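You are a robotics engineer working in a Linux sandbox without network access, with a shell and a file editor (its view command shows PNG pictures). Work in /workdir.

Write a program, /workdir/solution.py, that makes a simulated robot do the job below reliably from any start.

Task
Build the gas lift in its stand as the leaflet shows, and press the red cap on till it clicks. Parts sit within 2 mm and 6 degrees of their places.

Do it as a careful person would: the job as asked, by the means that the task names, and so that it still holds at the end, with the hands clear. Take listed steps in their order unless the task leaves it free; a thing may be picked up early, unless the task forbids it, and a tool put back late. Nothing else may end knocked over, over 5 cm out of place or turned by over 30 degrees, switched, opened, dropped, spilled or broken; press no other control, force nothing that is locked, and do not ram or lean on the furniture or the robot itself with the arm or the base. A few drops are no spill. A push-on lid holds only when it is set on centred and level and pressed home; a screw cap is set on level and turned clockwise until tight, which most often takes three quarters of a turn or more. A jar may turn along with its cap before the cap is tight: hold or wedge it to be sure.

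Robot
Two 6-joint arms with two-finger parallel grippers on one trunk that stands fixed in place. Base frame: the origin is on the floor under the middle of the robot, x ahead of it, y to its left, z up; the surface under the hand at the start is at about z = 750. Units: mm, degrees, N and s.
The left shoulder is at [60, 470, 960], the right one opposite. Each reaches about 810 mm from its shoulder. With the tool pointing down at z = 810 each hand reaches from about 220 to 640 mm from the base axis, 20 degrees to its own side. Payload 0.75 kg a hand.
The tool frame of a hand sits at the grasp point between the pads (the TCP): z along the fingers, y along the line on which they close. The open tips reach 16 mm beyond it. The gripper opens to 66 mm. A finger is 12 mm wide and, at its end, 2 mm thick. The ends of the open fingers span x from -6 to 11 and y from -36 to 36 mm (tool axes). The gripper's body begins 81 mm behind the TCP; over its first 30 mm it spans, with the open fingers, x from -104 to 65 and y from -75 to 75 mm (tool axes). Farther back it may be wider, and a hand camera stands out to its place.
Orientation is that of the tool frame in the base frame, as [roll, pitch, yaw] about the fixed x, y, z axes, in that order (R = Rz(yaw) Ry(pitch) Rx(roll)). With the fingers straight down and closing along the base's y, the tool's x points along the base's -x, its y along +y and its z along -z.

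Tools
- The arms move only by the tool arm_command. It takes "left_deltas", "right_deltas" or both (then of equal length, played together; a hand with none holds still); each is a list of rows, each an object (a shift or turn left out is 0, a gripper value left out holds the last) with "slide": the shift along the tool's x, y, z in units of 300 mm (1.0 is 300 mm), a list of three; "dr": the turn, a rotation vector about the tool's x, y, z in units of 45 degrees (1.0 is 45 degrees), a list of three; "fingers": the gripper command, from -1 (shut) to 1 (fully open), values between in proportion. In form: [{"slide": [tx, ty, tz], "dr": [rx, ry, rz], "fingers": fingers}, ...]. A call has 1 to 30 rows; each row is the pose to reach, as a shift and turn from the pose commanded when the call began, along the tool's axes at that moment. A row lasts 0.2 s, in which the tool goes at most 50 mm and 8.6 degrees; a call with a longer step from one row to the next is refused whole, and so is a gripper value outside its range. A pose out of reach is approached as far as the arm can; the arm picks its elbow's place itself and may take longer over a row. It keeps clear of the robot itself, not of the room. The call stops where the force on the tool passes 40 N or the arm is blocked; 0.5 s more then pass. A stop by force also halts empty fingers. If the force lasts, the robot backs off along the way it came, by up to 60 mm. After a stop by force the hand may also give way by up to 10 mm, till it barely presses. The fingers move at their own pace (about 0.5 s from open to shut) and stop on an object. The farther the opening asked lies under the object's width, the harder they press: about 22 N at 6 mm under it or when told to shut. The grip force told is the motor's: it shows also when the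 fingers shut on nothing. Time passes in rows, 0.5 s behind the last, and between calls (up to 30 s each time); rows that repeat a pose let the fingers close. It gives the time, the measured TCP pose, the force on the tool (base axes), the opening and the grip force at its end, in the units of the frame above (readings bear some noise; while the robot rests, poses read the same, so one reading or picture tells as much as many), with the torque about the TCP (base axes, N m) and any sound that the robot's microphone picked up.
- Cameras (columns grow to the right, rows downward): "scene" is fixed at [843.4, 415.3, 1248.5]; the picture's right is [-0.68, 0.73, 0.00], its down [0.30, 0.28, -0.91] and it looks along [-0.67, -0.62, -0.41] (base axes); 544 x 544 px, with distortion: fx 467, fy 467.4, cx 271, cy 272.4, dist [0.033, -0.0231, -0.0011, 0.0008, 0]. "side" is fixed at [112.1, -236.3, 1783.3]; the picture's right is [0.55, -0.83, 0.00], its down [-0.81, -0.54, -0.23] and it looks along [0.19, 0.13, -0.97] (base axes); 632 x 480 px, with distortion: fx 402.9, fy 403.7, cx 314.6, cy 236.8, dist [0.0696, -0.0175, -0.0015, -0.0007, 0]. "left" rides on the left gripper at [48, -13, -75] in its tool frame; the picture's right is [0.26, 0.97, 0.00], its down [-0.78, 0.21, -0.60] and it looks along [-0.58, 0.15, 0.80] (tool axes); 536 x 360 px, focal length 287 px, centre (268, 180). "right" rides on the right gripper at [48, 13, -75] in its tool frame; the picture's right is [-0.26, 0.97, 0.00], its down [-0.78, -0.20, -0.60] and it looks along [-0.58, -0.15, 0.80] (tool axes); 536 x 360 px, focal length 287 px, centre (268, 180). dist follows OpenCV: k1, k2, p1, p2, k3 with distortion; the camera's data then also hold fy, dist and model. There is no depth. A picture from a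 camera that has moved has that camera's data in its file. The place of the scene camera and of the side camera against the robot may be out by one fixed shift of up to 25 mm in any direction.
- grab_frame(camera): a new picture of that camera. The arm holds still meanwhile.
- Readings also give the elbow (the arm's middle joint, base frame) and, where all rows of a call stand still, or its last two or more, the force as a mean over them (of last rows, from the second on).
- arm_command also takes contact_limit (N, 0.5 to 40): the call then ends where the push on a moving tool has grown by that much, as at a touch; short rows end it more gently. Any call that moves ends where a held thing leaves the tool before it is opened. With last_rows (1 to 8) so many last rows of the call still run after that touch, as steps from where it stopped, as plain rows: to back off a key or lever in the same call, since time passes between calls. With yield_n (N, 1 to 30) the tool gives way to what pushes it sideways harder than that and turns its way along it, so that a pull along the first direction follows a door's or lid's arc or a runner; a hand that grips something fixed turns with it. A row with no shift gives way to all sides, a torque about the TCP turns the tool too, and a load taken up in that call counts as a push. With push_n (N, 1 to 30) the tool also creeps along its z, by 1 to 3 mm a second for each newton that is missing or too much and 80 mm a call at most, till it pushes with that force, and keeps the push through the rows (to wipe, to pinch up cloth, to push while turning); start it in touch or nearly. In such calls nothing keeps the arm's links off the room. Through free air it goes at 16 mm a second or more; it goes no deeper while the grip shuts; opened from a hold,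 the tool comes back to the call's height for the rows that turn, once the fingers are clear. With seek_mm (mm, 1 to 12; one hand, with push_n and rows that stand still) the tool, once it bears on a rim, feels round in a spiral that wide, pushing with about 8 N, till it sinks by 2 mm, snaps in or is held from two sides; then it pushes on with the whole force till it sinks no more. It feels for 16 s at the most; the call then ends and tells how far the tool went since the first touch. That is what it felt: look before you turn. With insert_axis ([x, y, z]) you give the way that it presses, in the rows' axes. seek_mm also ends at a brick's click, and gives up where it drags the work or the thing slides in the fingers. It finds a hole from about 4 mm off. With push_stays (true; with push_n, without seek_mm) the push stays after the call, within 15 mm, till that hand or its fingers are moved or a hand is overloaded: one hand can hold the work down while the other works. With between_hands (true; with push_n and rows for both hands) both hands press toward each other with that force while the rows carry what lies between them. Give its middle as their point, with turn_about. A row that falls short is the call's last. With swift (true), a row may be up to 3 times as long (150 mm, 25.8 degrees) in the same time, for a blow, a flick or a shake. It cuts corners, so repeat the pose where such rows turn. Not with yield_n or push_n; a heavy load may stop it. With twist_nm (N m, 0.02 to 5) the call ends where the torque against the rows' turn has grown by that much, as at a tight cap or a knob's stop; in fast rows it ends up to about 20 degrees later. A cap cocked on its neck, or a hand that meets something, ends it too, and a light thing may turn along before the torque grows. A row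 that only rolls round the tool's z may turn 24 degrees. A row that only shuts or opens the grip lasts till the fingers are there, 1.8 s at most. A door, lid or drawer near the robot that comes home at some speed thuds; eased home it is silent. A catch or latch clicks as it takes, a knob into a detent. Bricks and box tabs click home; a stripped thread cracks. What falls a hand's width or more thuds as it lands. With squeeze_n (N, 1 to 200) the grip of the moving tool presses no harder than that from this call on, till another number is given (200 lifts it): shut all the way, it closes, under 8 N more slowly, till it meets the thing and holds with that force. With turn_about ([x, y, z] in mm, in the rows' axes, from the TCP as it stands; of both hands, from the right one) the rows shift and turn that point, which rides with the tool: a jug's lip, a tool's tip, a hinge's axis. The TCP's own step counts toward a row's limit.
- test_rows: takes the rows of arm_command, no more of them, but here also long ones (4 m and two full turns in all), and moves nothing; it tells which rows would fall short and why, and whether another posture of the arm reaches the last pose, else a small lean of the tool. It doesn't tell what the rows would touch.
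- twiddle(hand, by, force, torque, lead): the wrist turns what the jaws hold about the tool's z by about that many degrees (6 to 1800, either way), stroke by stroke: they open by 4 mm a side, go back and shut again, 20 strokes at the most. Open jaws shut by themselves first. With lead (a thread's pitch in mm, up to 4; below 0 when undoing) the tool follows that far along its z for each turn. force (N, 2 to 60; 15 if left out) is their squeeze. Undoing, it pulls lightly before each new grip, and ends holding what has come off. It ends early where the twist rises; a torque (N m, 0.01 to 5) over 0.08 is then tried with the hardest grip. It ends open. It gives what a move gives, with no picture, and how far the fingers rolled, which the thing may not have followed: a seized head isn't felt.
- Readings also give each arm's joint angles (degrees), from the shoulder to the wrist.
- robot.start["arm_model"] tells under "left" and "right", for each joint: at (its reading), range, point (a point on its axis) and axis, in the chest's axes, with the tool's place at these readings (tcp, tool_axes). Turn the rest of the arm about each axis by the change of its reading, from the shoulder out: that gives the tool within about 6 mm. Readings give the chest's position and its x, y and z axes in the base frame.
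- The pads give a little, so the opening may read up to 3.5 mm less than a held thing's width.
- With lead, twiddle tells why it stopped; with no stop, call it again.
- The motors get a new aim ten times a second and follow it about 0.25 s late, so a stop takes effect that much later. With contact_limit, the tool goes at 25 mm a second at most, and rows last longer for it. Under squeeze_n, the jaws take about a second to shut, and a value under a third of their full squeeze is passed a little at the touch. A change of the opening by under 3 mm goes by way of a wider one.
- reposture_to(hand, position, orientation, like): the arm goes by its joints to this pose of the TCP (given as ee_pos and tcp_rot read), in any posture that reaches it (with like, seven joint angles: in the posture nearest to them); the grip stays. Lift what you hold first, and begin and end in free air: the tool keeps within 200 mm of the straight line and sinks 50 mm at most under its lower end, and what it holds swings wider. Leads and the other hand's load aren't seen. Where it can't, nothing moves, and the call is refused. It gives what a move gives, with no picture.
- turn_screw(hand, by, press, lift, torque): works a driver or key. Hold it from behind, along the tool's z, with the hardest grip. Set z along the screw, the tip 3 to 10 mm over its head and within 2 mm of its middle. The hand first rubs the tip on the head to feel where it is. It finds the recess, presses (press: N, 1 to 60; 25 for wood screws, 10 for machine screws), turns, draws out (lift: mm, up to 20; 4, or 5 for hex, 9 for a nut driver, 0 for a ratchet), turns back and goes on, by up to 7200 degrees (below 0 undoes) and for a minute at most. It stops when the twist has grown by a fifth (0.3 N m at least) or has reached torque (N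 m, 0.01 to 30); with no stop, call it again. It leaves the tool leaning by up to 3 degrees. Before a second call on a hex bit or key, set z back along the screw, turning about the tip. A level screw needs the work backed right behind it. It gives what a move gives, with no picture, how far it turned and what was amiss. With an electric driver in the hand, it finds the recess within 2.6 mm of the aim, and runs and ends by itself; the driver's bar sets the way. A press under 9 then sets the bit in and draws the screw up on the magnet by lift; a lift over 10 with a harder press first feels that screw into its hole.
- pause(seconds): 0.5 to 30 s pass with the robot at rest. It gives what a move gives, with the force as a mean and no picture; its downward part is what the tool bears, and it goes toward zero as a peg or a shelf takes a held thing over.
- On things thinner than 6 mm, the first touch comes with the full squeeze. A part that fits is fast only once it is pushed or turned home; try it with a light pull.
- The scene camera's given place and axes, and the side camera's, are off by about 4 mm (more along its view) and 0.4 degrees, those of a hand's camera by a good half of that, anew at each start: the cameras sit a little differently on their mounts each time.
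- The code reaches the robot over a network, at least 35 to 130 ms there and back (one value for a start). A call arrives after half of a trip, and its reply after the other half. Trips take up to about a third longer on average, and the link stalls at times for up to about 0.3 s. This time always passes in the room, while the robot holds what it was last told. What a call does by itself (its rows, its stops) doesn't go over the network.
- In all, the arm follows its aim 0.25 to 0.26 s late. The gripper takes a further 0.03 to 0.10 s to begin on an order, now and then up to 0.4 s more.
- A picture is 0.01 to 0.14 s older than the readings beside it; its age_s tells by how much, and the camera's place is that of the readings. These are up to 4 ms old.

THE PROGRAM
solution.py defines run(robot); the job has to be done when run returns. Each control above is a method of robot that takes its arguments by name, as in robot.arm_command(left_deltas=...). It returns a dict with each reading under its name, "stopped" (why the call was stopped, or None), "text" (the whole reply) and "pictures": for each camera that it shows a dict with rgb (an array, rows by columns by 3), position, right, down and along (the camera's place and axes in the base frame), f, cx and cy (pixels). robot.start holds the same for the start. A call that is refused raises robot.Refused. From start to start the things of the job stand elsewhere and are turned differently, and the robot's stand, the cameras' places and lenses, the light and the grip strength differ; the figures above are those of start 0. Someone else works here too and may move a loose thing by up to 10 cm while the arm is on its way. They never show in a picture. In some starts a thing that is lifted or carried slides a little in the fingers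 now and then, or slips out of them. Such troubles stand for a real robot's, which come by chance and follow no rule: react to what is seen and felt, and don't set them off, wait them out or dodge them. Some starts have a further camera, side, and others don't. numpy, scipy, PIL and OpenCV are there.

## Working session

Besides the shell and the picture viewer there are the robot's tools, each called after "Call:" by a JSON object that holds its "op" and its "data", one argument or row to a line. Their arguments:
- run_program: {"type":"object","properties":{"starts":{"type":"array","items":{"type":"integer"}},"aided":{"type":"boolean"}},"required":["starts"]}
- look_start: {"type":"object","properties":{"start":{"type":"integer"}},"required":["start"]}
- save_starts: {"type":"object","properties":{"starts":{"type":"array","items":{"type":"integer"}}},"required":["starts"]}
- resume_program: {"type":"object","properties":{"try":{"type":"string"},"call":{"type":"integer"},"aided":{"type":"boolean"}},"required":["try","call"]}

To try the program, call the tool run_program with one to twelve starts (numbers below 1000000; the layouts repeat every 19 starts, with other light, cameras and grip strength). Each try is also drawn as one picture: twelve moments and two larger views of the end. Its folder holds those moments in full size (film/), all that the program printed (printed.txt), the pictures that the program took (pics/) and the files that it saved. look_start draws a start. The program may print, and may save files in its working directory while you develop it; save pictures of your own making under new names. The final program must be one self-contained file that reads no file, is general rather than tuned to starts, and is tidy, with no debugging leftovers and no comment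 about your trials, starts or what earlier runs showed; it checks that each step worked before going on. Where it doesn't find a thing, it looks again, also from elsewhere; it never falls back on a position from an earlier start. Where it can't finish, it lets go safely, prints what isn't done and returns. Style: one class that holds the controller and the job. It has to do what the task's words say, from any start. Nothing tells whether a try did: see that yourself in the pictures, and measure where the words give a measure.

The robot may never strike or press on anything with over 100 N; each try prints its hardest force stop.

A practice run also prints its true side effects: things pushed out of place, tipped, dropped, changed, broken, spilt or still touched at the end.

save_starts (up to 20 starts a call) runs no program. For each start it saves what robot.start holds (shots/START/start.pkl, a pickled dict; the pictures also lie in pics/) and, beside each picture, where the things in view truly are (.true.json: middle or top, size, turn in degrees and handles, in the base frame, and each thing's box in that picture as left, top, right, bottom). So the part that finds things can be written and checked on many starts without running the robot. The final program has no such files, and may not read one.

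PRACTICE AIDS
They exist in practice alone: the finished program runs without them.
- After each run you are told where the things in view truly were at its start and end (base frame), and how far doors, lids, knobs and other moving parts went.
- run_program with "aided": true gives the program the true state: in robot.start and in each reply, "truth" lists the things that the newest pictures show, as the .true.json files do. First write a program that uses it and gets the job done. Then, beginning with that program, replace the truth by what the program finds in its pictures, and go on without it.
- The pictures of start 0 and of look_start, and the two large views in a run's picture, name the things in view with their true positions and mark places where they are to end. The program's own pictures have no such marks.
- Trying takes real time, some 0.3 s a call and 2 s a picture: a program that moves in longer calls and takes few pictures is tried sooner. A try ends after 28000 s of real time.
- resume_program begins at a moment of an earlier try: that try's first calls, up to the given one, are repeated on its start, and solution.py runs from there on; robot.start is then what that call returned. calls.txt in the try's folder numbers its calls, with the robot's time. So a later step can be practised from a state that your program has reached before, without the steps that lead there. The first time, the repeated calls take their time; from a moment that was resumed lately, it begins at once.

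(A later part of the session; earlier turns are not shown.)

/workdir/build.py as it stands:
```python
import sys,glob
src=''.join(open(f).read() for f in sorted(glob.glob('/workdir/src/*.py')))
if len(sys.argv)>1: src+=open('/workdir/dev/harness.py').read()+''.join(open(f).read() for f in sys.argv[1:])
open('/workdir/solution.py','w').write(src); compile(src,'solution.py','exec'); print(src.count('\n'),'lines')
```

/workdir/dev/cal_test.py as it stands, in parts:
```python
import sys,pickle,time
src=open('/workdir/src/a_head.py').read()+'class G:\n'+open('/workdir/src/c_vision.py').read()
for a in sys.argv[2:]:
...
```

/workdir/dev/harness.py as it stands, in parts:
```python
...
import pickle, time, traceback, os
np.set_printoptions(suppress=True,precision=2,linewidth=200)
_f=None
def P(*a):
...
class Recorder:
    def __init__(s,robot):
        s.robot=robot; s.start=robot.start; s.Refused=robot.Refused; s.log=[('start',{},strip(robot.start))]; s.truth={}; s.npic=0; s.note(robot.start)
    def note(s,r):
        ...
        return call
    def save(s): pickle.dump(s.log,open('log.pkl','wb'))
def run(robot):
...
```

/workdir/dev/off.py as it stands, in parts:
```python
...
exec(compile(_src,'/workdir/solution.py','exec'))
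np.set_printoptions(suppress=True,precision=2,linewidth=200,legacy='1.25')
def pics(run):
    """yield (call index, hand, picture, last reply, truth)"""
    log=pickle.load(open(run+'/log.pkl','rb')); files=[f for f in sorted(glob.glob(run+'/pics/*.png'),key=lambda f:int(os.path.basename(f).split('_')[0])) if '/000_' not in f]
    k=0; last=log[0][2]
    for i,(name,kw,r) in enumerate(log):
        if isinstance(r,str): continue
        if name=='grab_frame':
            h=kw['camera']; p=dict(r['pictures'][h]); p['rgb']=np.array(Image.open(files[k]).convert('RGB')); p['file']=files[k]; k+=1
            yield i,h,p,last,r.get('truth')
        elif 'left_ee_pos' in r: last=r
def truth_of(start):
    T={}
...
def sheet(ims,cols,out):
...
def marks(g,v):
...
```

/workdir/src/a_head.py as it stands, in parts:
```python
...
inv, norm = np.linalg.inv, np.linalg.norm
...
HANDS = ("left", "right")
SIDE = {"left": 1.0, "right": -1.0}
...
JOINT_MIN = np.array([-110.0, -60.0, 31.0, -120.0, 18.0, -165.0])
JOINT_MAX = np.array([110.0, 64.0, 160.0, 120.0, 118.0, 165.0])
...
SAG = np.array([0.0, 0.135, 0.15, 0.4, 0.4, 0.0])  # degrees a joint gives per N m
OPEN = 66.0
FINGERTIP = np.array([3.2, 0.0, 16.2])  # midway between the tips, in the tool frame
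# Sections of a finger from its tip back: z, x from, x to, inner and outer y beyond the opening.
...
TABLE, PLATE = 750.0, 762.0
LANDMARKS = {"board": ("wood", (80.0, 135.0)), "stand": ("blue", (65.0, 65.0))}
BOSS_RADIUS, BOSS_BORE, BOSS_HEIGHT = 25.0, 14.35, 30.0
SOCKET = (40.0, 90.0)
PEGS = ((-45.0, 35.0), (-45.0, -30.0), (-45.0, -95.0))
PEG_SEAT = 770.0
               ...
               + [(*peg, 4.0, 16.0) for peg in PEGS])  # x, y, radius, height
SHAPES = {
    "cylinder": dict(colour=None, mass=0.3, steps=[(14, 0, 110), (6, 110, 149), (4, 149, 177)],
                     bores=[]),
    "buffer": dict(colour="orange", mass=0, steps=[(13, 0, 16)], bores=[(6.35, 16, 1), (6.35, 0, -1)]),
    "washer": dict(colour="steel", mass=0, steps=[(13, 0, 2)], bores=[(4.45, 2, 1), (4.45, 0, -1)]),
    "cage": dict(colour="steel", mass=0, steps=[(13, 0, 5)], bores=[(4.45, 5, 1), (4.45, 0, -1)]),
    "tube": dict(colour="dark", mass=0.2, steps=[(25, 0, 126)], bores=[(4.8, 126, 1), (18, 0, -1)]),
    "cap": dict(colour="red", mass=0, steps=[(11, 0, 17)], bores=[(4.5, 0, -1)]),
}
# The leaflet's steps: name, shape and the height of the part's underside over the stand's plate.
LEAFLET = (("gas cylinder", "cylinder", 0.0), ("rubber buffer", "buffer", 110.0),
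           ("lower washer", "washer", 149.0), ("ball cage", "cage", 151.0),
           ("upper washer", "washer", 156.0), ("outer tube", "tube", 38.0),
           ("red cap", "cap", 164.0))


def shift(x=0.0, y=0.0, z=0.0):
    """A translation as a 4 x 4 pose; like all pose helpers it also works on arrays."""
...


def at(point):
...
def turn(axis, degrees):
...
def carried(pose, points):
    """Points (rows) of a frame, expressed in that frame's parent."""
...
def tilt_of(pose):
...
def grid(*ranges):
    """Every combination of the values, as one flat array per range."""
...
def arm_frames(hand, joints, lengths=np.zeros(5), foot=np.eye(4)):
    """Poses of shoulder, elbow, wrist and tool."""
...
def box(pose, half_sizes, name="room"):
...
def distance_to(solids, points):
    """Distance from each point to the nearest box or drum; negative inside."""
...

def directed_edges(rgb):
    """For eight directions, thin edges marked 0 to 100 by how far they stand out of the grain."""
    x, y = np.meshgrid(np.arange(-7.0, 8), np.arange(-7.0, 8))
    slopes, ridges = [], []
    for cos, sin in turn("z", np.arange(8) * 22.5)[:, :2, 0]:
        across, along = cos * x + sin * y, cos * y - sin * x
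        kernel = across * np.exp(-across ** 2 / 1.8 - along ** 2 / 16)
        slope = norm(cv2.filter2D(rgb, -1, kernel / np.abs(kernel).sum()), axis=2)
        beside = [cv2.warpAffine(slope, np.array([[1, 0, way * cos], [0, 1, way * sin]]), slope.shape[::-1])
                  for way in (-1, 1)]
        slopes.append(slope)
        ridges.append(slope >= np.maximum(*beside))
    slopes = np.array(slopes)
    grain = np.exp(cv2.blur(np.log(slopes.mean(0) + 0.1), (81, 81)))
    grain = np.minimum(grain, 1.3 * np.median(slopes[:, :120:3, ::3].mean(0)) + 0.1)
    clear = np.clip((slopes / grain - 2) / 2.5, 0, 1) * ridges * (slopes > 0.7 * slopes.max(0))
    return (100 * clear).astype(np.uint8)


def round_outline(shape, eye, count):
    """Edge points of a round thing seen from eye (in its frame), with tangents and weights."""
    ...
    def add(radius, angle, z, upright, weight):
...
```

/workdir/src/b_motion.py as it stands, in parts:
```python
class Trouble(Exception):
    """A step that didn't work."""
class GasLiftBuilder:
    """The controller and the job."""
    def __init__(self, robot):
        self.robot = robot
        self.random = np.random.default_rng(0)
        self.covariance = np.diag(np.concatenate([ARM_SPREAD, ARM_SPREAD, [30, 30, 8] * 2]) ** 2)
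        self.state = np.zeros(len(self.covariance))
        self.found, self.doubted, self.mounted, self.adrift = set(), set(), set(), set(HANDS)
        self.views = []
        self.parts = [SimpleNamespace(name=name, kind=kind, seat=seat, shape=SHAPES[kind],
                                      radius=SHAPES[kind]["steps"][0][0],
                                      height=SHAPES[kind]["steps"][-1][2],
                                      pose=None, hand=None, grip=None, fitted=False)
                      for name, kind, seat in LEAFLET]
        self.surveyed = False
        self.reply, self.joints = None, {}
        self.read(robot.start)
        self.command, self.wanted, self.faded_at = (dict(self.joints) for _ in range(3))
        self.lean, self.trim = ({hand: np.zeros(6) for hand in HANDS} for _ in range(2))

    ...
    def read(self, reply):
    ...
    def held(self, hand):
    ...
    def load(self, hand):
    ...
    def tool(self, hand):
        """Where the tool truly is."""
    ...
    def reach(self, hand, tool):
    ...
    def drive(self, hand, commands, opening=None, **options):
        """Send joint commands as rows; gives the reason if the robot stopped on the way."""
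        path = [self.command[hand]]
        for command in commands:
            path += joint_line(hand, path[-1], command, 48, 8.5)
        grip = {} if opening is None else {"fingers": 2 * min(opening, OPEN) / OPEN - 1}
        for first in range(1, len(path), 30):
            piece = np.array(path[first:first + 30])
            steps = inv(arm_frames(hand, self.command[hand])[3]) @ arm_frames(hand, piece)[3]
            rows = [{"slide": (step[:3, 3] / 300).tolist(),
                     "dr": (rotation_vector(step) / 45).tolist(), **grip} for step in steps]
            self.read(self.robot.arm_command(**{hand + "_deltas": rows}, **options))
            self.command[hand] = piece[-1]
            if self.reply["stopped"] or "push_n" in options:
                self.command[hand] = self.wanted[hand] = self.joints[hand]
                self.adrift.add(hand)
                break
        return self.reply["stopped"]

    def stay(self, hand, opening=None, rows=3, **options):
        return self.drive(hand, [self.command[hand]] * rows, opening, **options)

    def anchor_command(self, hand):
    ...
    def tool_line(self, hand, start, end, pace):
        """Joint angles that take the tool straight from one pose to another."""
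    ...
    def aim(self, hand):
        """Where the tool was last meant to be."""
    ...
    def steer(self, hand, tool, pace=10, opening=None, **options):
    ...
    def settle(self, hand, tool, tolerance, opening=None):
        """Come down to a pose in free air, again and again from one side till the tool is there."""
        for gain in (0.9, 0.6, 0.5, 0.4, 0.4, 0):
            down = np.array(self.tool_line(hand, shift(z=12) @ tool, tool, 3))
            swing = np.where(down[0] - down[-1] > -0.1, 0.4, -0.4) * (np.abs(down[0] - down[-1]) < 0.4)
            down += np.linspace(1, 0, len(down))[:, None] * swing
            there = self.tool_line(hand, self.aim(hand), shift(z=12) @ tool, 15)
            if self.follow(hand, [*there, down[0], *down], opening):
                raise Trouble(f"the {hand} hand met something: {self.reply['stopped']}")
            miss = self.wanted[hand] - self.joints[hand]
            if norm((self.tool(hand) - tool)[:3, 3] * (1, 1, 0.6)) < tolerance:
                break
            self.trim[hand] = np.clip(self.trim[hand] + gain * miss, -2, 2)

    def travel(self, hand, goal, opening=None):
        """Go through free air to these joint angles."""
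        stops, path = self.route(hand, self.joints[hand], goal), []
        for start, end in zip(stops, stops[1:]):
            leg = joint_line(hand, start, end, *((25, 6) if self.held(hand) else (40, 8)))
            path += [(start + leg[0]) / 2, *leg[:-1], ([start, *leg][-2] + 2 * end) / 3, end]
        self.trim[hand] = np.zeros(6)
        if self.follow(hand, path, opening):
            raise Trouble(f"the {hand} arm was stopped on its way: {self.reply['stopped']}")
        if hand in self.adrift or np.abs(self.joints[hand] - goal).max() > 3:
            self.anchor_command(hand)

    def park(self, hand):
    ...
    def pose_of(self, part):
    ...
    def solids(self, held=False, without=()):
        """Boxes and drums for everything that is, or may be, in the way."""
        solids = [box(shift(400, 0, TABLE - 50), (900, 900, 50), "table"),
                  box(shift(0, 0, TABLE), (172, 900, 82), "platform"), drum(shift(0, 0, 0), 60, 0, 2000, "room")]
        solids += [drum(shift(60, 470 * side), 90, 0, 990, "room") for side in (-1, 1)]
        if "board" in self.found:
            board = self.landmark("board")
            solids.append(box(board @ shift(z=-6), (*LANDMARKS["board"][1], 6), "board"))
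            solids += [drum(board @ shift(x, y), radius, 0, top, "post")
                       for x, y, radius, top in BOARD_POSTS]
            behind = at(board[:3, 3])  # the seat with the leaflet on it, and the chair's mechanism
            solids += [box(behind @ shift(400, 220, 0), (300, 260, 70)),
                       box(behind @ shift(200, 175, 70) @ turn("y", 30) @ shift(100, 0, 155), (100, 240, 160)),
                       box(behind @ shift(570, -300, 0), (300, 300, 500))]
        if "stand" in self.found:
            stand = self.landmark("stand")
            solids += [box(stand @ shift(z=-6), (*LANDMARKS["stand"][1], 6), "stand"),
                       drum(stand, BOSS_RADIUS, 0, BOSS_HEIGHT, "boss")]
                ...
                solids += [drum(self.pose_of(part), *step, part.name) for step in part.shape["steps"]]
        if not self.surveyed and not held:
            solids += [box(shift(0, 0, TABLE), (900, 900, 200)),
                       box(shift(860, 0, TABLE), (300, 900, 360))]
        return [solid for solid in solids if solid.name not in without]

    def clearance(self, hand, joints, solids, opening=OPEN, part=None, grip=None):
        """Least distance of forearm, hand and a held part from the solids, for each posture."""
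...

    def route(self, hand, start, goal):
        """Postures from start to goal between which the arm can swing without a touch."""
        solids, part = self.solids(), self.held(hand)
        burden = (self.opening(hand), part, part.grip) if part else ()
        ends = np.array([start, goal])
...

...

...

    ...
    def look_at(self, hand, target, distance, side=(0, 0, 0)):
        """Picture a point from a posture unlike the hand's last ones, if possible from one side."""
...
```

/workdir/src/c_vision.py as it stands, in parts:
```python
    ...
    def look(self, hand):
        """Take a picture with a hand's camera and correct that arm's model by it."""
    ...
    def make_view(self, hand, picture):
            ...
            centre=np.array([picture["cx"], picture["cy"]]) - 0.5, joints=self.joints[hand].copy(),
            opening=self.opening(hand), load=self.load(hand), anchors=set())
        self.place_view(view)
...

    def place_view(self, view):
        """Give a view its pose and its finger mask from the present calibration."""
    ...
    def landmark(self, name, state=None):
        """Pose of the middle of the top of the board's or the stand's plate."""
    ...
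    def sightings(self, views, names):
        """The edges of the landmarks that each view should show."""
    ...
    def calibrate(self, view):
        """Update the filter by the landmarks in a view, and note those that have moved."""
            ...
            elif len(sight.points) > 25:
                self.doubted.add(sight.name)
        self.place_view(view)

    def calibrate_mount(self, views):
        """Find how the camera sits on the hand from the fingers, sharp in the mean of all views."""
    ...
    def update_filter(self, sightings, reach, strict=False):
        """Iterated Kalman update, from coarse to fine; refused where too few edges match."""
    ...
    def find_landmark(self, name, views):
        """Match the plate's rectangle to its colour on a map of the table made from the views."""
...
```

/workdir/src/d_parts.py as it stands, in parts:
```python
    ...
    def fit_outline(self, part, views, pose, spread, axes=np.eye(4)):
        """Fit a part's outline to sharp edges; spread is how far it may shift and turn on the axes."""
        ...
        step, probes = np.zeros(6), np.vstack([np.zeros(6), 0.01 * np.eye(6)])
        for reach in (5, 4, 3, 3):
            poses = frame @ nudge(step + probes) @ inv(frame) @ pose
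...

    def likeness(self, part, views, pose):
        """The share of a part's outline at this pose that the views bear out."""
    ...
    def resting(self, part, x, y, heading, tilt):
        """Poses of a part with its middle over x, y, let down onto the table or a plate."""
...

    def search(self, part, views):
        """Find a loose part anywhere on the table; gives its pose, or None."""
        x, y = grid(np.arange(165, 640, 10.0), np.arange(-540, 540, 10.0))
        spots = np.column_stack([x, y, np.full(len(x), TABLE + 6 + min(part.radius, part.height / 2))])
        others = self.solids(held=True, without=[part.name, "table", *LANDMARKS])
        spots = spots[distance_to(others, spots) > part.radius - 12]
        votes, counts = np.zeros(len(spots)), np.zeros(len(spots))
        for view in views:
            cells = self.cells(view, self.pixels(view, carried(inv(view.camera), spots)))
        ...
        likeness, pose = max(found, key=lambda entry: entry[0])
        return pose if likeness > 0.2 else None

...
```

View /workdir/my/a.png

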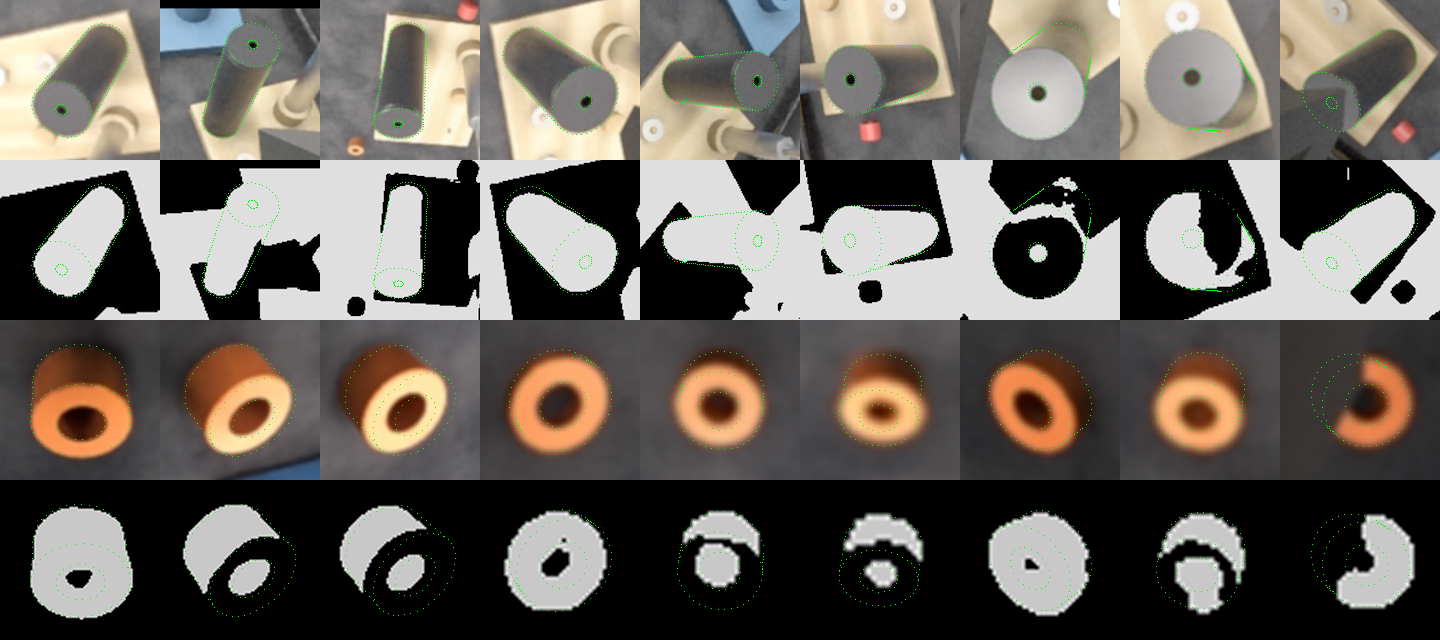

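```bash
cd /workdir; python - <<'EOF'
p='/workdir/src/a_head.py'; s=open(p).read()
a=s.index("    vivid = "); b=s.index("def directed_edges")
s=s[:a]+'''    vivid = (red > 40) & (blue < 0.6 * red) & (green < 0.7 * red)
    burnt_out = (red > 245) & (blue < 0.85 * red)
    return {"blue": (blue > 1.2 * red + 8) & (green > red + 5),
            "wood": (red > 1.12 * blue + 12) & (red > 70) & (warmth > 0.45) & (warmth < 1.2) & ~vivid,
            "red": (vivid | burnt_out) & (warmth < 0.17) & (warmth > -0.25),
            "orange": (vivid & (warmth < 0.55) | burnt_out) & (warmth > 0.17),
            "dark": (high < 200) & (high - low < 0.25 * high + 12),
            "steel": (high > 60) & (high - low < 0.3 * high)}


'''+s[b:]
a=s.index("SHAPES = {"); b=s.index("# The leaflet's steps")
s=s[:a]+'''SHAPES = {
    "cylinder": dict(colour=None, mass=0.3, hold=(98, 10), bores=[],
                     steps=[(14, 0, 110), (6, 110, 149), (4, 149, 177)]),
    "buffer": dict(colour="orange", mass=0, hold=(10, 6), steps=[(13, 0, 16)],
                   bores=[(6.35, 16, 1), (6.35, 0, -1)]),
    "washer": dict(colour="steel", mass=0, hold=(1, 4.5), steps=[(13, 0, 2)],
                   bores=[(4.45, 2, 1), (4.45, 0, -1)]),
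    "cage": dict(colour="steel", mass=0, hold=(2.5, 5.5), steps=[(13, 0, 5)],
                 bores=[(4.45, 5, 1), (4.45, 0, -1)]),
    "tube": dict(colour="dark", mass=0.2, hold=(106, 10), steps=[(25, 0, 126)],
                 bores=[(4.8, 126, 1), (18, 0, -1)]),
    "cap": dict(colour="red", mass=0, hold=(11, 6), steps=[(11, 0, 17)], bores=[(4.5, 0, -1)]),
}
ROD_TIP = 179.0
'''+s[b:]
open(p,'w').write(s)
p='/workdir/src/d_parts.py'; s=open(p).read()
s=s.replace('without=[part.name, "table", *LANDMARKS]','without=[part.name, "table", "post", *LANDMARKS]').replace("likeness > 0.2 else","likeness > 0.33 else")
open(p,'w').write(s)
EOF
cat > src/e_plan.py <<'EOF'
    # ---------------------------------------------------------------- choosing hand and grasp

    def seat_of(self, part, above=0.0):
        return self.landmark("stand") @ shift(z=part.seat + above)

    @staticmethod
    def entry_of(part):
        """How far over its seat a part first meets the stand or the rod."""
        return (BOSS_HEIGHT if part.kind == "cylinder" else ROD_TIP) - part.seat

    @staticmethod
    def way_out(tools):
        """The steepest direction in which open fingers can leave what is between them."""
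        closing = tools[..., :3, 1]
        way = (0, 0, 1) - closing[..., 2:] * closing
        return way / np.maximum(norm(way, axis=-1, keepdims=True), 0.1)

    def awkwardness(self, hand, part, tools, rise):
        """A cost for each pose of the tool at a part and up to rise above it; inf if it can't be."""
        lifts = np.array([0, 0.3, 1])[:, None, None] * rise * self.way_out(tools)
        joints, valid = self.reach(hand, at(lifts) @ tools)
        usable = np.flatnonzero(valid.all(0) & (tools[:, 2, 2] < -0.48) & (np.abs(tools[:, 2, 1]) < 0.65))
        joints, opening = joints[:, usable], 2 * part.radius + FINGER_ROOM
        floor = ["table", "post", *LANDMARKS]
        below = self.clearance(hand, joints[0], [s for s in self.solids() if s.name in floor], opening)
        around = self.clearance(hand, joints, self.solids(without=[part.name, *floor]), opening).min(0)
        strain = np.maximum(COMFORT - np.minimum(joints - JOINT_MIN, JOINT_MAX - joints), 0) / COMFORT
        cost = (2 * (strain ** 2).sum(-1).max(0) + 3 * np.maximum(1 - around / 18, 0) ** 2
                + (np.abs(joints[0, :, 5]) / 300) ** 2 + 4 * tools[usable, 2, 1] ** 2)
        costs = np.full(len(tools), np.inf)
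        costs[usable] = np.where((below > 1) & (around > 2.5), cost, np.inf)
        return costs

    def rest_places(self, part):
        """Poses in which a part can be set down upright: free pegs, or clear spots."""
        others = self.solids(without=[part.name, "table", "board"])
        if part.height < 10:
            pegs = np.array([self.landmark("board") @ shift(*peg, PEG_SEAT - PLATE) for peg in PEGS])
            return pegs[distance_to([s for s in others if s.name != "post"], pegs[:, :3, 3]) > 16]
        x, y = grid(np.arange(230, 520, 25.0), np.arange(-400, 401, 25.0))
        spots = np.column_stack([x, y, np.full(len(x), PLATE + 3)])
        on_board = carried(inv(self.landmark("board")), spots)[:, :2]
        level = np.abs((np.abs(on_board) - LANDMARKS["board"][1]).max(1)) > part.radius + 12
        x, y, _ = self.random.permutation(spots[level & (distance_to(others, spots) > part.radius + 25)])[:40].T
        return self.resting(part, x, y, 0, 0)

    def choose_grasp(self, part):
        """The best hand and grasp, and where to set the part down if it can't go straight on."""
        pitches = np.arange(-80, 81, 10)
        pitch, spin = grid(pitches, np.arange(0, 360, 7.5))
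        height, depth = part.shape["hold"]
        grasps = shift(z=height) @ turn("z", spin) @ turn("y", 180 + pitch) @ at((0, 0, depth) - FINGERTIP)

        def costs_at(pose, rise, every=1):
            costs = [self.awkwardness(hand, part, pose @ grasps[::every], rise) for hand in HANDS]
            return np.reshape(costs, (2, len(pitches), -1)) + (pitches[:, None] / 40) ** 2

        here = costs_at(part.pose, 50)
        stand = costs_at(self.seat_of(part, DROP[part.kind]), self.entry_of(part) + 25).min(2)
        stand[:, np.abs(pitches) > STEEPEST[part.kind]] = np.inf
        best, rest = here + stand[..., None], None
        if best.min() > 6:
            for pose in self.rest_places(part):
                there = costs_at(pose, 50, 3).min(2)
                total = here + there[..., None] + min((there + stand).min(), 50) + 5
                if total.min() < best.min():
                    best, rest = total, pose
        if np.isinf(best.min()):
            raise Trouble(f"neither hand can get at the {part.name}")
        hand, grasp = divmod(best.argmin(), len(grasps))
        self.trace = (best.min(), pitch[grasp])
        return HANDS[hand], grasps[grasp], rest

EOF
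cat > dev/t_plan.py <<'EOF'
exec(open('/workdir/dev/off.py').read())
TN={'tube':'outer tube','cap':'retaining cap','buffer':'rubber buffer'}
def ideal(s):
    T=truth_of(s); g=GasLiftBuilder(SimpleNamespace(start=pickle.load(open(f'/workdir/shots/{s}/start.pkl','rb'))))
    b,st=T['gas lift parts board'],T['gas lift stand']; g.state[94:]=[*b['centre'][:2],b['yaw']+90,*st['centre'][:2],st['yaw']]; g.found=set(LANDMARKS); g.surveyed=True; B=g.landmark('board'); g.bench=at(B[:3,3])
    g.parts[0].pose=B@shift(*SOCKET)
    for p,peg in zip(g.parts[2:5],PEGS): p.pose=B@shift(*peg,8)
    for p in (g.parts[5],g.parts[1],g.parts[6]):
        t=T[TN[p.kind]]; c=[at(t['centre'])@turn('z',t['yaw'])@turn('x',k*t['tilt'])@shift(z=-p.height/2) for k in(1,-1)]
        if p.kind=='buffer': c=[at(t['centre'])@turn('x',-t['tilt'])@shift(z=-8)]
        p.pose=max(c,key=lambda P:P[1,2]*(t['centre'][1]-B[1,3]))
    return g
if __name__=='__main__':
  for s in map(int,sys.argv[1:]):
    g=ideal(s); line=f'{s:2d}'; t0=time.time()
    for p in g.parts:
        try:
            h,G,rest=g.choose_grasp(p); line+=f" | {p.kind[:3]} {h[0]} {g.trace[0]:.1f} {g.trace[1]:3d}"+(' R%d,%d'%tuple(rest[:2,3]) if rest is not None else '')
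        except Trouble as e: line+=f' | {p.kind[:3]} XXXX'
        p.pose=g.seat_of(p); p.fitted=True
    print(line,'%.0fs'%(time.time()-t0))
EOF
python - <<'EOF'
p='/workdir/src/a_head.py'; s=open(p).read()
s=s.replace("ROD_TIP = 179.0\n",'''ROD_TIP = 179.0
DROP = dict(cylinder=0, buffer=0, washer=10, cage=10, tube=0, cap=0)
STEEPEST = dict(cylinder=40, buffer=50, washer=50, cage=50, tube=30, cap=30)
''').replace("OPEN = 66.0\n","OPEN, FINGER_ROOM = 66.0, 13.0\nCOMFORT = np.array([10.0, 10.0, 25.0, 40.0, 20.0, 20.0])\n")
open(p,'w').write(s)
EOF
export OMP_NUM_THREADS=1 OPENBLAS_NUM_THREADS=1; python dev/t_plan.py 0 1 2 3 4 5 6 7 8 9 > /tmp/a.txt 2>&1 & python dev/t_plan.py 10 11 12 13 14 15 16 17 18 > /tmp/b.txt 2>&1; wait; cat /tmp/a.txt /tmp/b.txt
```

```text
 0 | cyl l 0.4 -10 | buf r 4.4 -40 | was l 0.4 -10 | cag l 2.6 -30 | was r 4.1 -40 | tub XXXX | cap XXXX 3s
 1 | cyl l 1.2 -30 | buf l 1.0   0 | was l 1.3 -30 | cag l 4.8 -40 | was r 7.0   0 R355,-105 | tub r 5.5   0 R280,-100 | cap l 1.6   0 2s
 2 | cyl l 0.0   0 | buf l 1.7  10 | was l 0.1   0 | cag l 0.6   0 | was l 1.2 -20 | tub l 4.8  30 | cap r 6.8   0 R230,25 2s
 3 | cyl l 1.3 -30 | buf l 1.3  10 | was l 1.2 -20 | cag l 4.2 -40 | was r 6.9   0 R419,-61 | tub r 6.6  30 R230,25 | cap l 1.6   0 2s
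 4 | cyl r 2.1 -40 | buf r 4.0 -40 | was r 2.7 -40 | cag r 3.4 -40 | was r 3.5 -40 | tub l 1.4 -30 | cap XXXX 2s
 5 | cyl l 0.5 -20 | buf r 5.5 -50 | was l 0.6 -20 | cag l 2.1 -30 | was r 4.3  50 | tub r 6.4  30 R230,0 | cap r 6.6   0 R280,25 2s
 6 | cyl l 0.2 -10 | buf XXXX | was l 0.2 -10 | cag l 2.0 -30 | was r 3.1 -40 | tub r 55.0   0 R355,-350 | cap r 4.9 -30 2s
 7 | cyl l 1.2 -30 | buf l 1.1   0 | was l 0.8 -20 | cag l 4.1 -40 | was r 4.4  50 | tub r 5.0   0 R230,-25 | cap l 1.9 -10 2s
 8 | cyl r 1.1 -30 | buf r 3.1 -30 | was r 1.8 -30 | cag r 2.5 -30 | was r 2.5 -30 | tub r 5.5   0 R280,-50 | cap r 3.7 -30 2s
 9 | cyl r 1.2 -30 | buf r 3.1 -30 | was r 2.1 -30 | cag r 2.8 -30 | was r 2.8 -30 | tub r 5.5   0 R230,25 | cap r 4.0 -30 2s
10 | cyl r 0.5 -20 | buf r 2.1  20 | was r 0.8 -20 | cag r 1.5 -20 | was r 1.6 -20 | tub l 0.1 -10 | cap r 2.7 -20 1s
11 | cyl l 0.5 -20 | buf l 1.2 -10 | was l 0.6 -20 | cag l 2.1 -30 | was r 6.2   0 R340,-68 | tub r 8.0  40 R230,0 | cap l 1.6   0 2s
12 | cyl l 0.5 -20 | buf l 1.2 -10 | was l 0.2 -10 | cag l 1.7 -20 | was l 4.6 -40 | tub r 5.0   0 R230,25 | cap r 6.6   0 R255,0 2s
13 | cyl r 0.2 -10 | buf r 1.3 -10 | was r 0.4 -10 | cag r 1.0 -10 | was r 1.0 -10 | tub r 0.8 -20 | cap r 2.3 -10 1s
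14 | cyl l 0.1 -10 | buf l 1.0   0 | was l 0.2 -10 | cag l 1.5 -20 | was l 4.4 -40 | tub r 5.1   0 R230,-75 | cap l 5.6 -30 2s
15 | cyl l 0.1 -10 | buf l 1.0   0 | was l 0.2 -10 | cag l 1.9 -30 | was l 5.0 -40 | tub l 1.3 -30 | cap r 7.0  10 R230,75 2s
16 | cyl l 2.7 -40 | buf l 6.2 -40 | was l 3.6 -40 | cag r 5.2 -50 | was r 5.2 -50 | tub r 5.2 -10 R255,50 | cap l 2.5 -20 2s
17 | cyl l 0.7 -20 | buf l 1.2 -10 | was l 0.6 -20 | cag l 2.2 -30 | was r 6.2   0 R372,-53 | tub r 6.6  30 R230,0 | cap XXXX 3s
18 | cyl l 0.5 -20 | buf r 6.6 -20 R380,50 | was l 0.6 -20 | cag l 3.5 -40 | was r 6.3   0 R337,-82 | tub l 5.1  30 | cap l 1.6   0 2s
```

```bash
cd /workdir; python - <<'EOF'
p='/workdir/src/e_plan.py'; s=open(p).read()
a=s.index("    def rest_places")
s=s[:a]+'''    def rest_places(self, part, tilt):
        """Poses in which a part can be set down, upright or lying: free pegs, or clear spots."""
        others = self.solids(without=[part.name, "table", "board"])
        if part.height < 10:
            pegs = np.array([self.landmark("board") @ shift(*peg, PEG_SEAT - PLATE) for peg in PEGS])
            return pegs[distance_to([s for s in others if s.name != "post"], pegs[:, :3, 3]) > 16]
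        x, y = self.random.uniform((240, -250), (480, 250), (600, 2)).T
        spots = np.column_stack([x, y, np.full(len(x), PLATE + 3)])
        on_board = carried(inv(self.landmark("board")), spots)[:, :2]
        size = max(part.radius, part.height / 2) if tilt else part.radius
        level = np.abs((np.abs(on_board) - LANDMARKS["board"][1]).max(1)) > size + 8
        x, y, _ = spots[level & (distance_to(others, spots) > size + 15)][:40].T
        return self.resting(part, x, y, self.random.uniform(0, 360, len(x)), tilt)

    def choose_grasp(self, part):
        """The best hand and grasp, and where to set the part down if it can't go straight on."""
        pitches = np.arange(-150, 151, 10)
        pitch, spin = grid(pitches, np.arange(0, 360, 7.5))
        height, depth = part.shape["hold"]
        height = np.interp(np.abs(pitch), (50, 80, 100, 130), (height, *[part.height / 2] * 2, part.height - height))
        grasps = shift(z=height) @ turn("z", spin) @ turn("y", 180 + pitch) @ at((0, 0, depth) - FINGERTIP)

        def costs_at(pose, rise, every):
            costs = [self.awkwardness(hand, part, pose @ grasps[::every], rise) for hand in HANDS]
            return np.reshape(costs, (2, len(pitches), -1))

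        here = costs_at(part.pose, 50, 1)
        stand = costs_at(self.seat_of(part, DROP[part.kind]), self.entry_of(part) + 25, 2).min(2)
        stand[:, np.abs(pitches) > STEEPEST[part.kind]] = np.inf
        best, rest = here + stand[..., None], None
        for tilt, extra, onward in ((0, 4, stand), (90, 20, np.where(np.abs(pitches) <= 40, 0, np.inf))):
            for pose in self.rest_places(part, tilt) if best.min() > extra + 1 else []:
                there = costs_at(pose, 50, 3).min(2)
                total = here + there[..., None] + min((there + onward).min(), 20) + extra
                if total.min() < best.min():
                    best, rest = total, pose
        if np.isinf(best.min()):
            raise Trouble(f"neither hand can get at the {part.name}")
        hand, grasp = divmod(best.argmin(), len(grasps))
        self.trace = (best.min(), pitch[grasp])
        return HANDS[hand], grasps[grasp], rest

'''
s=s.replace("+ 4 * tools[usable, 2, 1] ** 2)","+ 4 * tools[usable, 2, 1] ** 2\n                + ((180 - tilt_of(tools[usable])) / 40) ** 2)")
open(p,'w').write(s)
EOF
sed -i "s/(' R%d,%d'%tuple(rest\[:2,3\])/(' R%d,%d,%d'%(*rest[:2,3],tilt_of(rest))/" dev/t_plan.py
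cat > dev/t2.py <<'EOF'
__name__='x'; exec(open('/workdir/dev/t_plan.py').read())
def why(g,p,pose,rise=50):
    pitch,spin=grid(np.arange(-90,91,10),np.arange(0,360,7.5)); height,depth=p.shape['hold']
    tools=pose@shift(z=height)@turn("z",spin)@turn("y",180+pitch)@at((0,0,depth)-FINGERTIP)
    for h in HANDS:
        j,v=g.reach(h,at(np.array([0,.3,1])[:,None,None]*rise*g.way_out(tools))@tools); u=np.flatnonzero(v.all(0)&(tools[:,2,2]<-.48))
        if not len(u): print(h,'no ik'); continue
        S=g.solids(without=[p.name]); C=np.array([g.clearance(h,j[:,u],[s],2*p.radius+13).min(0) for s in S])
        for i in np.argsort(-C.min(0))[:3]: print(h,len(u),pitch[u[i]],spin[u[i]],[(S[k].name,k,C[k,i].round(1)) for k in np.argsort(C[:,i])[:3]])
g=ideal(6); print([(p.kind,p.pose[:3,3].round()) for p in g.parts],g.state[94:]); why(g,g.parts[1],g.parts[1].pose); why(g,g.parts[5],g.seat_of(g.parts[5]),166)
g=ideal(0); why(g,g.parts[5],g.parts[5].pose)
EOF
export OMP_NUM_THREADS=1 OPENBLAS_NUM_THREADS=1; python dev/t_plan.py 0 4 6 17; python dev/t2.py
```

```text
 0 | cyl l 0.4 -10 | buf r 4.5 -40 | was l 0.4 -10 | cag l 2.6 -30 | was r 4.2 -40 | tub XXXX | cap r 21.8 -90 R277,-244,90 4s
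 4 | cyl r 2.1 -40 | buf r 4.0 -40 | was r 2.7 -40 | cag r 3.5 -40 | was r 3.5 -40 | tub l 1.4 -30 | cap r 22.5 -110 R283,-20,90 3s
 6 | cyl l 0.2 -10 | buf XXXX | was l 0.2 -10 | cag l 2.0 -30 | was r 3.1 -40 | tub r 24.0   0 R346,-173,0 | cap r 5.0 -30 3s
17 | cyl l 0.7 -20 | buf l 1.2 -10 | was l 0.6 -20 | cag l 2.2 -30 | was r 5.2   0 R372,-53,0 | tub r 6.6 -40 R250,161,0 | cap l 12.1 -60 R409,-65,0 4s
[('cylinder', array([379., -14., 762.])), ('buffer', array([433., 113., 750.])), ('washer', array([297., -73., 770.])), ('cage', array([ 301., -138.,  770.])), ('washer', array([ 304., -203.,  770.])), ('tube', array([ 418., -313.,  750.])), ('cap', array([ 254., -221.,  750.]))] [ 344. -106.    3.  317.  139.  -15.]
left 382 20 180.0 [('table', 0, 2.7), ('room', 16, 4.1), ('stand', 19, 25.5)]
left 382 -30 0.0 [('table', 0, 2.5), ('room', 16, 3.5), ('boss', 20, 15.5)]
left 382 30 180.0 [('table', 0, 2.4), ('room', 16, 3.7), ('boss', 20, 11.0)]
right 27 -50 30.0 [('room', 16, -6.3), ('gas cylinder', 21, -0.9), ('table', 0, 2.4)]
right 27 40 217.5 [('room', 16, -8.0), ('table', 0, 2.2), ('gas cylinder', 21, 6.3)]
right 27 -40 37.5 [('room', 16, -8.1), ('table', 0, 2.3), ('gas cylinder', 21, 11.1)]
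left 417 -60 300.0 [('boss', 20, 105.0), ('platform', 1, 108.1), ('room', 16, 113.4)]
left 417 -60 292.5 [('boss', 20, 105.0), ('room', 16, 110.2), ('platform', 1, 112.2)]
left 417 -60 285.0 [('room', 16, 104.9), ('boss', 20, 105.0), ('platform', 1, 117.2)]
right 37 -50 52.5 [('room', 2, 77.5), ('gas cylinder', 23, 87.1), ('gas cylinder', 22, 90.4)]
right 37 -50 60.0 [('gas cylinder', 23, 74.8), ('gas cylinder', 22, 81.8), ('room', 2, 92.1)]
right 37 -60 60.0 [('gas cylinder', 23, 74.1), ('gas cylinder', 22, 78.6), ('platform', 1, 80.9)]
left no ik
right 87 -90 232.5 [('table', 0, -3.2), ('platform', 1, -2.1), ('room', 3, 31.6)]
right 87 90 52.5 [('table', 0, -3.2), ('platform', 1, -2.1), ('room', 3, 31.6)]
right 87 90 60.0 [('platform', 1, -3.5), ('table', 0, -0.3), ('room', 3, 30.2)]
```

```bash
cd /workdir; python - <<'EOF'
p='/workdir/src/e_plan.py'; s=open(p).read()
s=s.replace("(240, -250), (480, 250), (600, 2)","(220, -250), (480, 250), (900, 2)").replace("> size + 15)]","> size + 8)]").replace("> size + 8\n","> size + 5\n").replace("1 - around / 18","1 - around / 25")
open(p,'w').write(s)
p='/workdir/src/b_motion.py'; s=open(p).read()
a=s.index("            behind = at(board"); b=s.index('        if "stand" in self.found')
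s=s[:a]+'''        if self.bench is not None:  # behind the parts: the seat, the leaflet on it, the mechanism
            solids += [box(self.bench @ shift(416, 220, 0), (300, 260, 70)),
                       box(self.bench @ shift(205, 175, 70) @ turn("y", 30) @ shift(100, 0, 155), (100, 240, 160)),
                       box(self.bench @ shift(570, -300, 0), (300, 300, 500))]
'''+s[b:]
s=s.replace("        self.surveyed = False\n","        self.bench = None\n").replace("        if not self.surveyed and not held:\n            solids += [box(shift(0, 0, TABLE), (900, 900, 200)),\n                       box(shift(860, 0, TABLE), (300, 900, 360))]\n",
'''        if not held and (self.doubted or any(part.pose is None and part.height > 100 for part in self.parts)):
            solids.append(box(shift(0, 0, 0), (2000, 2000, TABLE + 200)))
''')
s=s.replace('''        if "stand" in self.found:''','''        elif not held:
            solids.append(box(shift(860, 0, TABLE), (300, 900, 360)))
        if "stand" in self.found:''')
s=s.replace("pose=None, hand=None, grip=None, fitted=False)","pose=None, last_seen=None, hand=None, grip=None, fitted=False)")
s=s.replace('''                self.adrift.add(hand)
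                break
''','''                self.adrift.add(hand)
                break
        part = self.held(hand)
        if part and self.opening(hand) < 6:
            part.last_seen, part.pose, part.hand = self.tool(hand)[:3, 3], None, None
            raise Trouble(f"the {part.name} slipped out of the fingers")
''')
s=s.replace("def route(self, hand, start, goal):","def route(self, hand, start, goal, opening):").replace("        burden = (self.opening(hand), part, part.grip) if part else ()","        burden = (opening or self.opening(hand), part, part and part.grip)").replace("self.route(hand, self.joints[hand], goal)","self.route(hand, self.joints[hand], goal, opening)")
s=s.replace('''        for gain in (0.9, 0.6, 0.5, 0.4, 0.4, 0):
            down = np.array(self.tool_line(hand, shift(z=12) @ tool, tool, 3))''','''        above = at(12 * self.way_out(tool)) @ tool
        for gain in (0.9, 0.6, 0.5, 0.4, 0.4, 0):
            down = np.array(self.tool_line(hand, above, tool, 3))''').replace("self.aim(hand), shift(z=12) @ tool, 15)","self.aim(hand), above, 15)")
open(p,'w').write(s)
p='/workdir/src/c_vision.py'; s=open(p).read()
s=s.replace("                self.doubted.add(sight.name)","                view.doubts.add(sight.name)").replace("anchors=set()","anchors=set(), doubts=set()")
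open(p,'w').write(s)
p='/workdir/src/d_parts.py'; s=open(p).read()
s=s.replace("for reach in (5, 4, 3, 3):","for reach in (8, 5, 4, 3, 3):")
s+='''    def look_closer(self, part):
        """Picture a part from three sides to be sure how it lies."""
        middle, views = (part.pose @ shift(z=part.height / 2))[:3, 3], []
        heading = np.degrees(np.arctan2(part.pose[1, 2], part.pose[0, 2]))
        for bearing in (0, 180, 90):
            side = turn("z", heading + bearing)[:3, 0] + (0, 0, 0.5)
            views.append(self.look_at(self.hand_for(middle), middle, 130 + 0.7 * part.height, side))
        pose = self.search(part, [view for view in views if view], middle)
        part.pose = part.pose if pose is None else pose

    @staticmethod
    def hand_for(point):
        return "left" if point[1] > 0 else "right"

    def confirm(self, part, view):
        """Correct a resting part's place by a close view, or note that it has gone."""
        lean = 0.01 if tilt_of(part.pose) < 3 else 1.5
        pose = self.fit_outline(part, [view], part.pose, (2, 2, 0.3, lean, lean, 2))
        self.trace = self.likeness(part, [view], pose)
        if self.trace < 0.25:
            part.last_seen, part.pose = part.pose[:3, 3], None
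            raise Trouble(f"the {part.name} isn't where it was")
        part.pose = pose

    def check_grip(self, part):
        """See how a part sits in the fingers now."""
        view = self.look(part.hand)
        pose = self.fit_outline(part, [view], view.tool @ part.grip, (2, 0.7, 2, 1.5, 4, 1.5), view.tool)
        self.trace = self.likeness(part, [view], pose)
        part.grip = inv(view.tool) @ pose
        return view

'''
s=s.replace('''    def search(self, part, views):
        """Find a loose part anywhere on the table; gives its pose, or None."""''','''    def search(self, part, views, near=None):
        """Find a loose part near a point or anywhere on the table; gives its pose, or None."""''')
s=s.replace('''        votes, counts = np.zeros(len(spots)), np.zeros(len(spots))
''','''        if near is not None:
            spots = spots[norm((spots - near)[:, :2], axis=1) < 20]
        votes, counts = np.zeros(len(spots)), np.zeros(len(spots))
''')
open(p,'w').write(s)
EOF
cat > src/f_job.py <<'EOF'
    # ---------------------------------------------------------------- the job

    def survey(self):
        """Find board and stand, calibrate both arms on them, and find the parts."""
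        for hand in HANDS:
            self.park(hand)
        for hand in HANDS:
            for x, y in ((300, 320), (450, 250), (290, 150), (440, 60), (330, -40), (400, -130)):
                self.look_at(hand, (x, y * SIDE[hand], TABLE), 370)
            self.calibrate_mount([view for view in self.views if view.hand == hand])
        for name in LANDMARKS:
            self.find_landmark(name, self.views)
        prior = self.covariance
        for reach in (60, 12):
            self.covariance = prior
            for view in self.views:
                self.place_view(view)
            self.update_filter(self.sightings(self.views, LANDMARKS), reach)
            self.parts[0].pose = self.landmark("board") @ shift(*SOCKET)
        self.bench = at(self.landmark("board")[:3, 3])
        for hand in HANDS[::-1]:
            for name in [*LANDMARKS] * 2:
                self.look_at(hand, self.landmark(name)[:3, 3], 320)
        for view in self.views[:12]:
            self.calibrate(view)
        self.parts[0].pose = self.landmark("board") @ shift(*SOCKET)
        for part, peg in zip(self.parts[2:5], PEGS):
            part.pose = self.landmark("board") @ shift(*peg, PEG_SEAT - PLATE)
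        for part in sorted(self.parts, key=lambda part: -part.height):
            if part.pose is None:
                part.pose = self.search(part, self.views)
        for part in self.parts:
            if tilt_of(part.pose) > 3 or part.kind == "cap":
                self.look_closer(part)

    def pick(self, part):
        """Take a part up; gives the place where it has to be set down on its way, if any."""
        hand, grasp, rest = self.choose_grasp(part)
        opening = 2 * part.radius + FINGER_ROOM
        way = self.way_out(part.pose @ grasp)
        self.park(HANDS[hand == "left"])
        self.travel(hand, self.reach(hand, at(50 * way) @ part.pose @ grasp)[0], opening)
        for height in (25, 0):
            self.confirm(part, self.look(hand))
            self.settle(hand, at(height * way) @ part.pose @ grasp, 1.3)
        self.stay(hand, 0, 5)
        if abs(self.opening(hand) + 1.5 - 2 * part.radius) > 4:
            raise Trouble(f"the fingers didn't get hold of the {part.name}")
        grip = inv(self.tool(hand)) @ part.pose
        part.hand, part.grip = hand, shift(y=-grip[1, 3]) @ grip
        self.steer(hand, at(50 * way) @ self.aim(hand))
        self.check_grip(part)
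        return rest

    def bring(self, part, target, height):
        """Carry a held part to a height over its target; gives the tool's pose in the target's frame."""
        hand, spins = part.hand, turn("z", np.arange(0, 360, 5))
        tools = target @ spins @ inv(part.grip)
        joints = self.reach(hand, shift(z=height) @ tools)[0]
        costs = self.awkwardness(hand, part, tools, height) + norm(joints - self.joints[hand], axis=1) / 500
        if np.isinf(costs.min()):
            raise Trouble(f"the {part.name} sits too crooked in the fingers")
        self.travel(hand, joints[costs.argmin()])
        return spins[costs.argmin()]

    def let_go(self, part, rise):
        hand = part.hand
        part.pose, part.hand = self.pose_of(part), None
        self.stay(hand, 2 * part.radius + FINGER_ROOM)
        self.steer(hand, shift(z=rise) @ self.aim(hand), 15)

EOF
cat > dev/spy.py <<'EOF'
TN={'tube':'outer tube','cap':'retaining cap','buffer':'rubber buffer','cylinder':'gas cylinder','washer':'bearing washer','cage':'ball cage'}
def tru(g,p):
    """truth of a part against my belief, both relative to the stand"""
    if p.pose is None: return 'none'
    pose=g.pose_of(p); c=(pose@shift(z=p.height/2+(1 if p.kind in('cylinder','cap') else 0)))[:3,3]
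    ts=[t for t in g.robot.fresh if t['name']==TN[p.kind]]; st=g.robot.truth.get('gas lift stand')
    s='mine %s tilt %.1f'%((c-g.landmark('stand')[:3,3]).round(1),tilt_of(pose))
    if ts and st:
        t=min(ts,key=lambda t:norm(t['centre']-c)); s+=' true %s tilt %s'%(np.array(t['centre'])-[*st['centre'][:2],762],t['tilt'])
    return s
def gstr(G): return '%s %s'%(G[:3,3].round(1),np.degrees([np.arctan2(G[0,2],-G[2,2]),np.arcsin(G[1,2])]).round(1))
def spy(name,after):
    if not hasattr(GasLiftBuilder,name): return
    old=getattr(GasLiftBuilder,name)
    def new(g,*a,**k):
        try: r=old(g,*a,**k)
        except Trouble as e: P('#%d %s TROUBLE %s'%(len(g.robot.log)-1,name,e),getattr(g,'trace','')); raise
        P('#%d p%d %s'%(len(g.robot.log)-1,g.robot.npic-1,name),after(g,r,*a,**k)); return r
    setattr(GasLiftBuilder,name,new)
def keep(g,p,v,tag):
    g.robot.marks.append((g.robot.npic-1,tag,p.kind,inv(v.camera)@(v.tool@p.grip if p.hand else p.pose))); return ''
spy('choose_grasp',lambda g,r,p,*a:'=== %s %s %s %s'%(p.name,r[0],np.round(g.trace,1),'' if r[-1] is None else (r[-1][:3,3].round(),int(tilt_of(r[-1])))))
spy('confirm',lambda g,r,p,v:'%.2f %s %s'%(g.trace,tru(g,p),v.doubts or '')+keep(g,p,v,'c'))
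spy('check_grip',lambda g,v,p,*a:'%s w%.1f %s %s %s %s'%(np.round(g.trace,2),g.opening(p.hand),gstr(p.grip),tru(g,p),''.join(a[0] for a in v.anchors),v.doubts or '')+keep(g,p,v,'g'))
spy('search',lambda g,r,p,*a:'%s %s %s'%(p.kind,None if r is None else r[:3,3].round(),[(float(a),b) for a,b in g.trace] if isinstance(getattr(g,'trace',0),list) else ''))
def status(g,h,tag):
    P('#%d'%(len(g.robot.log)-1),tag,'lag',(g.tool(h)-g.aim(h))[:3,3].round(1),'F',np.array(g.reply[h+'_force']).round(),'w',g.opening(h),[l for l in g.reply['text'].split('\n') if not l.startswith(('left_','right_','chest','time_s'))])
EOF
python - <<'EOF'
p='/workdir/dev/harness.py'; s=open(p).read()
s=s.replace("s.npic=0;","s.npic=0; s.marks=[];").replace("pickle.dump(s.log,open('log.pkl','wb'))","pickle.dump(s.log,open('log.pkl','wb')); pickle.dump(s.marks,open('marks.pkl','wb'))").replace("linewidth=200)","linewidth=200,legacy='1.25')")
open(p,'w').write(s)
EOF
cat > dev/show.py <<'EOF'
"""show.py RUN [pic indices]: overlays of fitted parts"""
exec(open('/workdir/dev/off.py').read())
run=sys.argv[1]; M=pickle.load(open(run+'/marks.pkl','rb')); want=[int(a) for a in sys.argv[2:]]
files=[f for f in sorted(glob.glob(run+'/pics/*.png'),key=lambda f:int(os.path.basename(f).split('_')[0])) if '/000_' not in f]; ims=[]
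for k in want or sorted({m[0] for m in M}):
    im=cv2.imread(files[k]); im=(255*(im/255)**0.75).astype(np.uint8)
    for _,tag,kind,local in [m for m in M if m[0]==k]:
        pts,tan,w=round_outline(SHAPES[kind],inv(local)[:3,3],32); P=carried(local,pts[w>0])
        for p in 287.2*P[:,:2]/np.maximum(P[:,2:],1)+(267.5,179.5): cv2.circle(im,tuple((p*16).round().astype(int).tolist()),14,(0,255,0),-1,cv2.LINE_AA,4)
    im=im[:300,118:418].copy() if len(want)!=1 and not os.environ.get('FULL') else im
    cv2.putText(im,str(k),(3,14),0,0.5,(0,255,255),1); ims.append(im)
sheet(ims,min(len(ims),3 if os.environ.get('FULL') else 6),'/workdir/my/a.png')
EOF
cat > dev/e13.py <<'EOF'
def main(rec):
    g=GasLiftBuilder(rec); g.survey()
    for p in g.parts:
        while True:
            rest=g.pick(p); h=p.hand; status(g,h,'lifted')
            if rest is None: break
            spin=g.bring(p,rest,40); g.check_grip(p); g.settle(h,shift(z=12)@rest@spin@inv(p.grip),1); g.steer(h,shift(z=-1)@rest@spin@inv(p.grip),3); status(g,h,'down'); g.let_go(p,50); p.pose=rest
        e=g.entry_of(p); spin=g.bring(p,g.seat_of(p,DROP[p.kind]),e+25-DROP[p.kind])
        T=lambda z:g.seat_of(p,z)@spin@inv(p.grip)
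        for k in range(2):
            g.check_grip(p); g.settle(h,T(e+5),0.9)
        zs={'cylinder':[e-6,10,-2],'buffer':[e-8,45,33,15,0],'washer':[e-7,DROP['washer']],'cage':[e-7,10],'tube':[e-10,e-25,e-50,e-65,e-80,25,12,0],'cap':[e-4,e-8,0]}[p.kind]
        for z in zs:
            g.steer(h,T(z),3); status(g,h,'z=%.0f'%z)
            if (g.tool(h)-g.aim(h))[2,3]>3.5 and p.kind!='cap':
                g.check_grip(p); aim=g.aim(h)
                g.stay(h,None,3,push_n=8,seek_mm=5,insert_axis=(-arm_frames(h,g.command[h])[3][2,:3]).tolist()); status(g,h,'seek'); P((g.tool(h)-aim)[:3,3]); g.check_grip(p)
        g.check_grip(p)
        if p.kind=='cap':
            for z in(-6,-12,-18,-24):
                g.steer(h,T(z),3); status(g,h,'z=%.0f'%z)
                if 'click' in g.reply['text']: break
            g.check_grip(p)
        g.let_go(p,max(e-p.height,0)+30); p.fitted=True; v=g.look(h); P('released',tru(g,p)); p.pose=g.seat_of(p); keep(g,p,v,'s')
EOF
python build.py dev/spy.py dev/e13.py
```

```text
1234 lines
```

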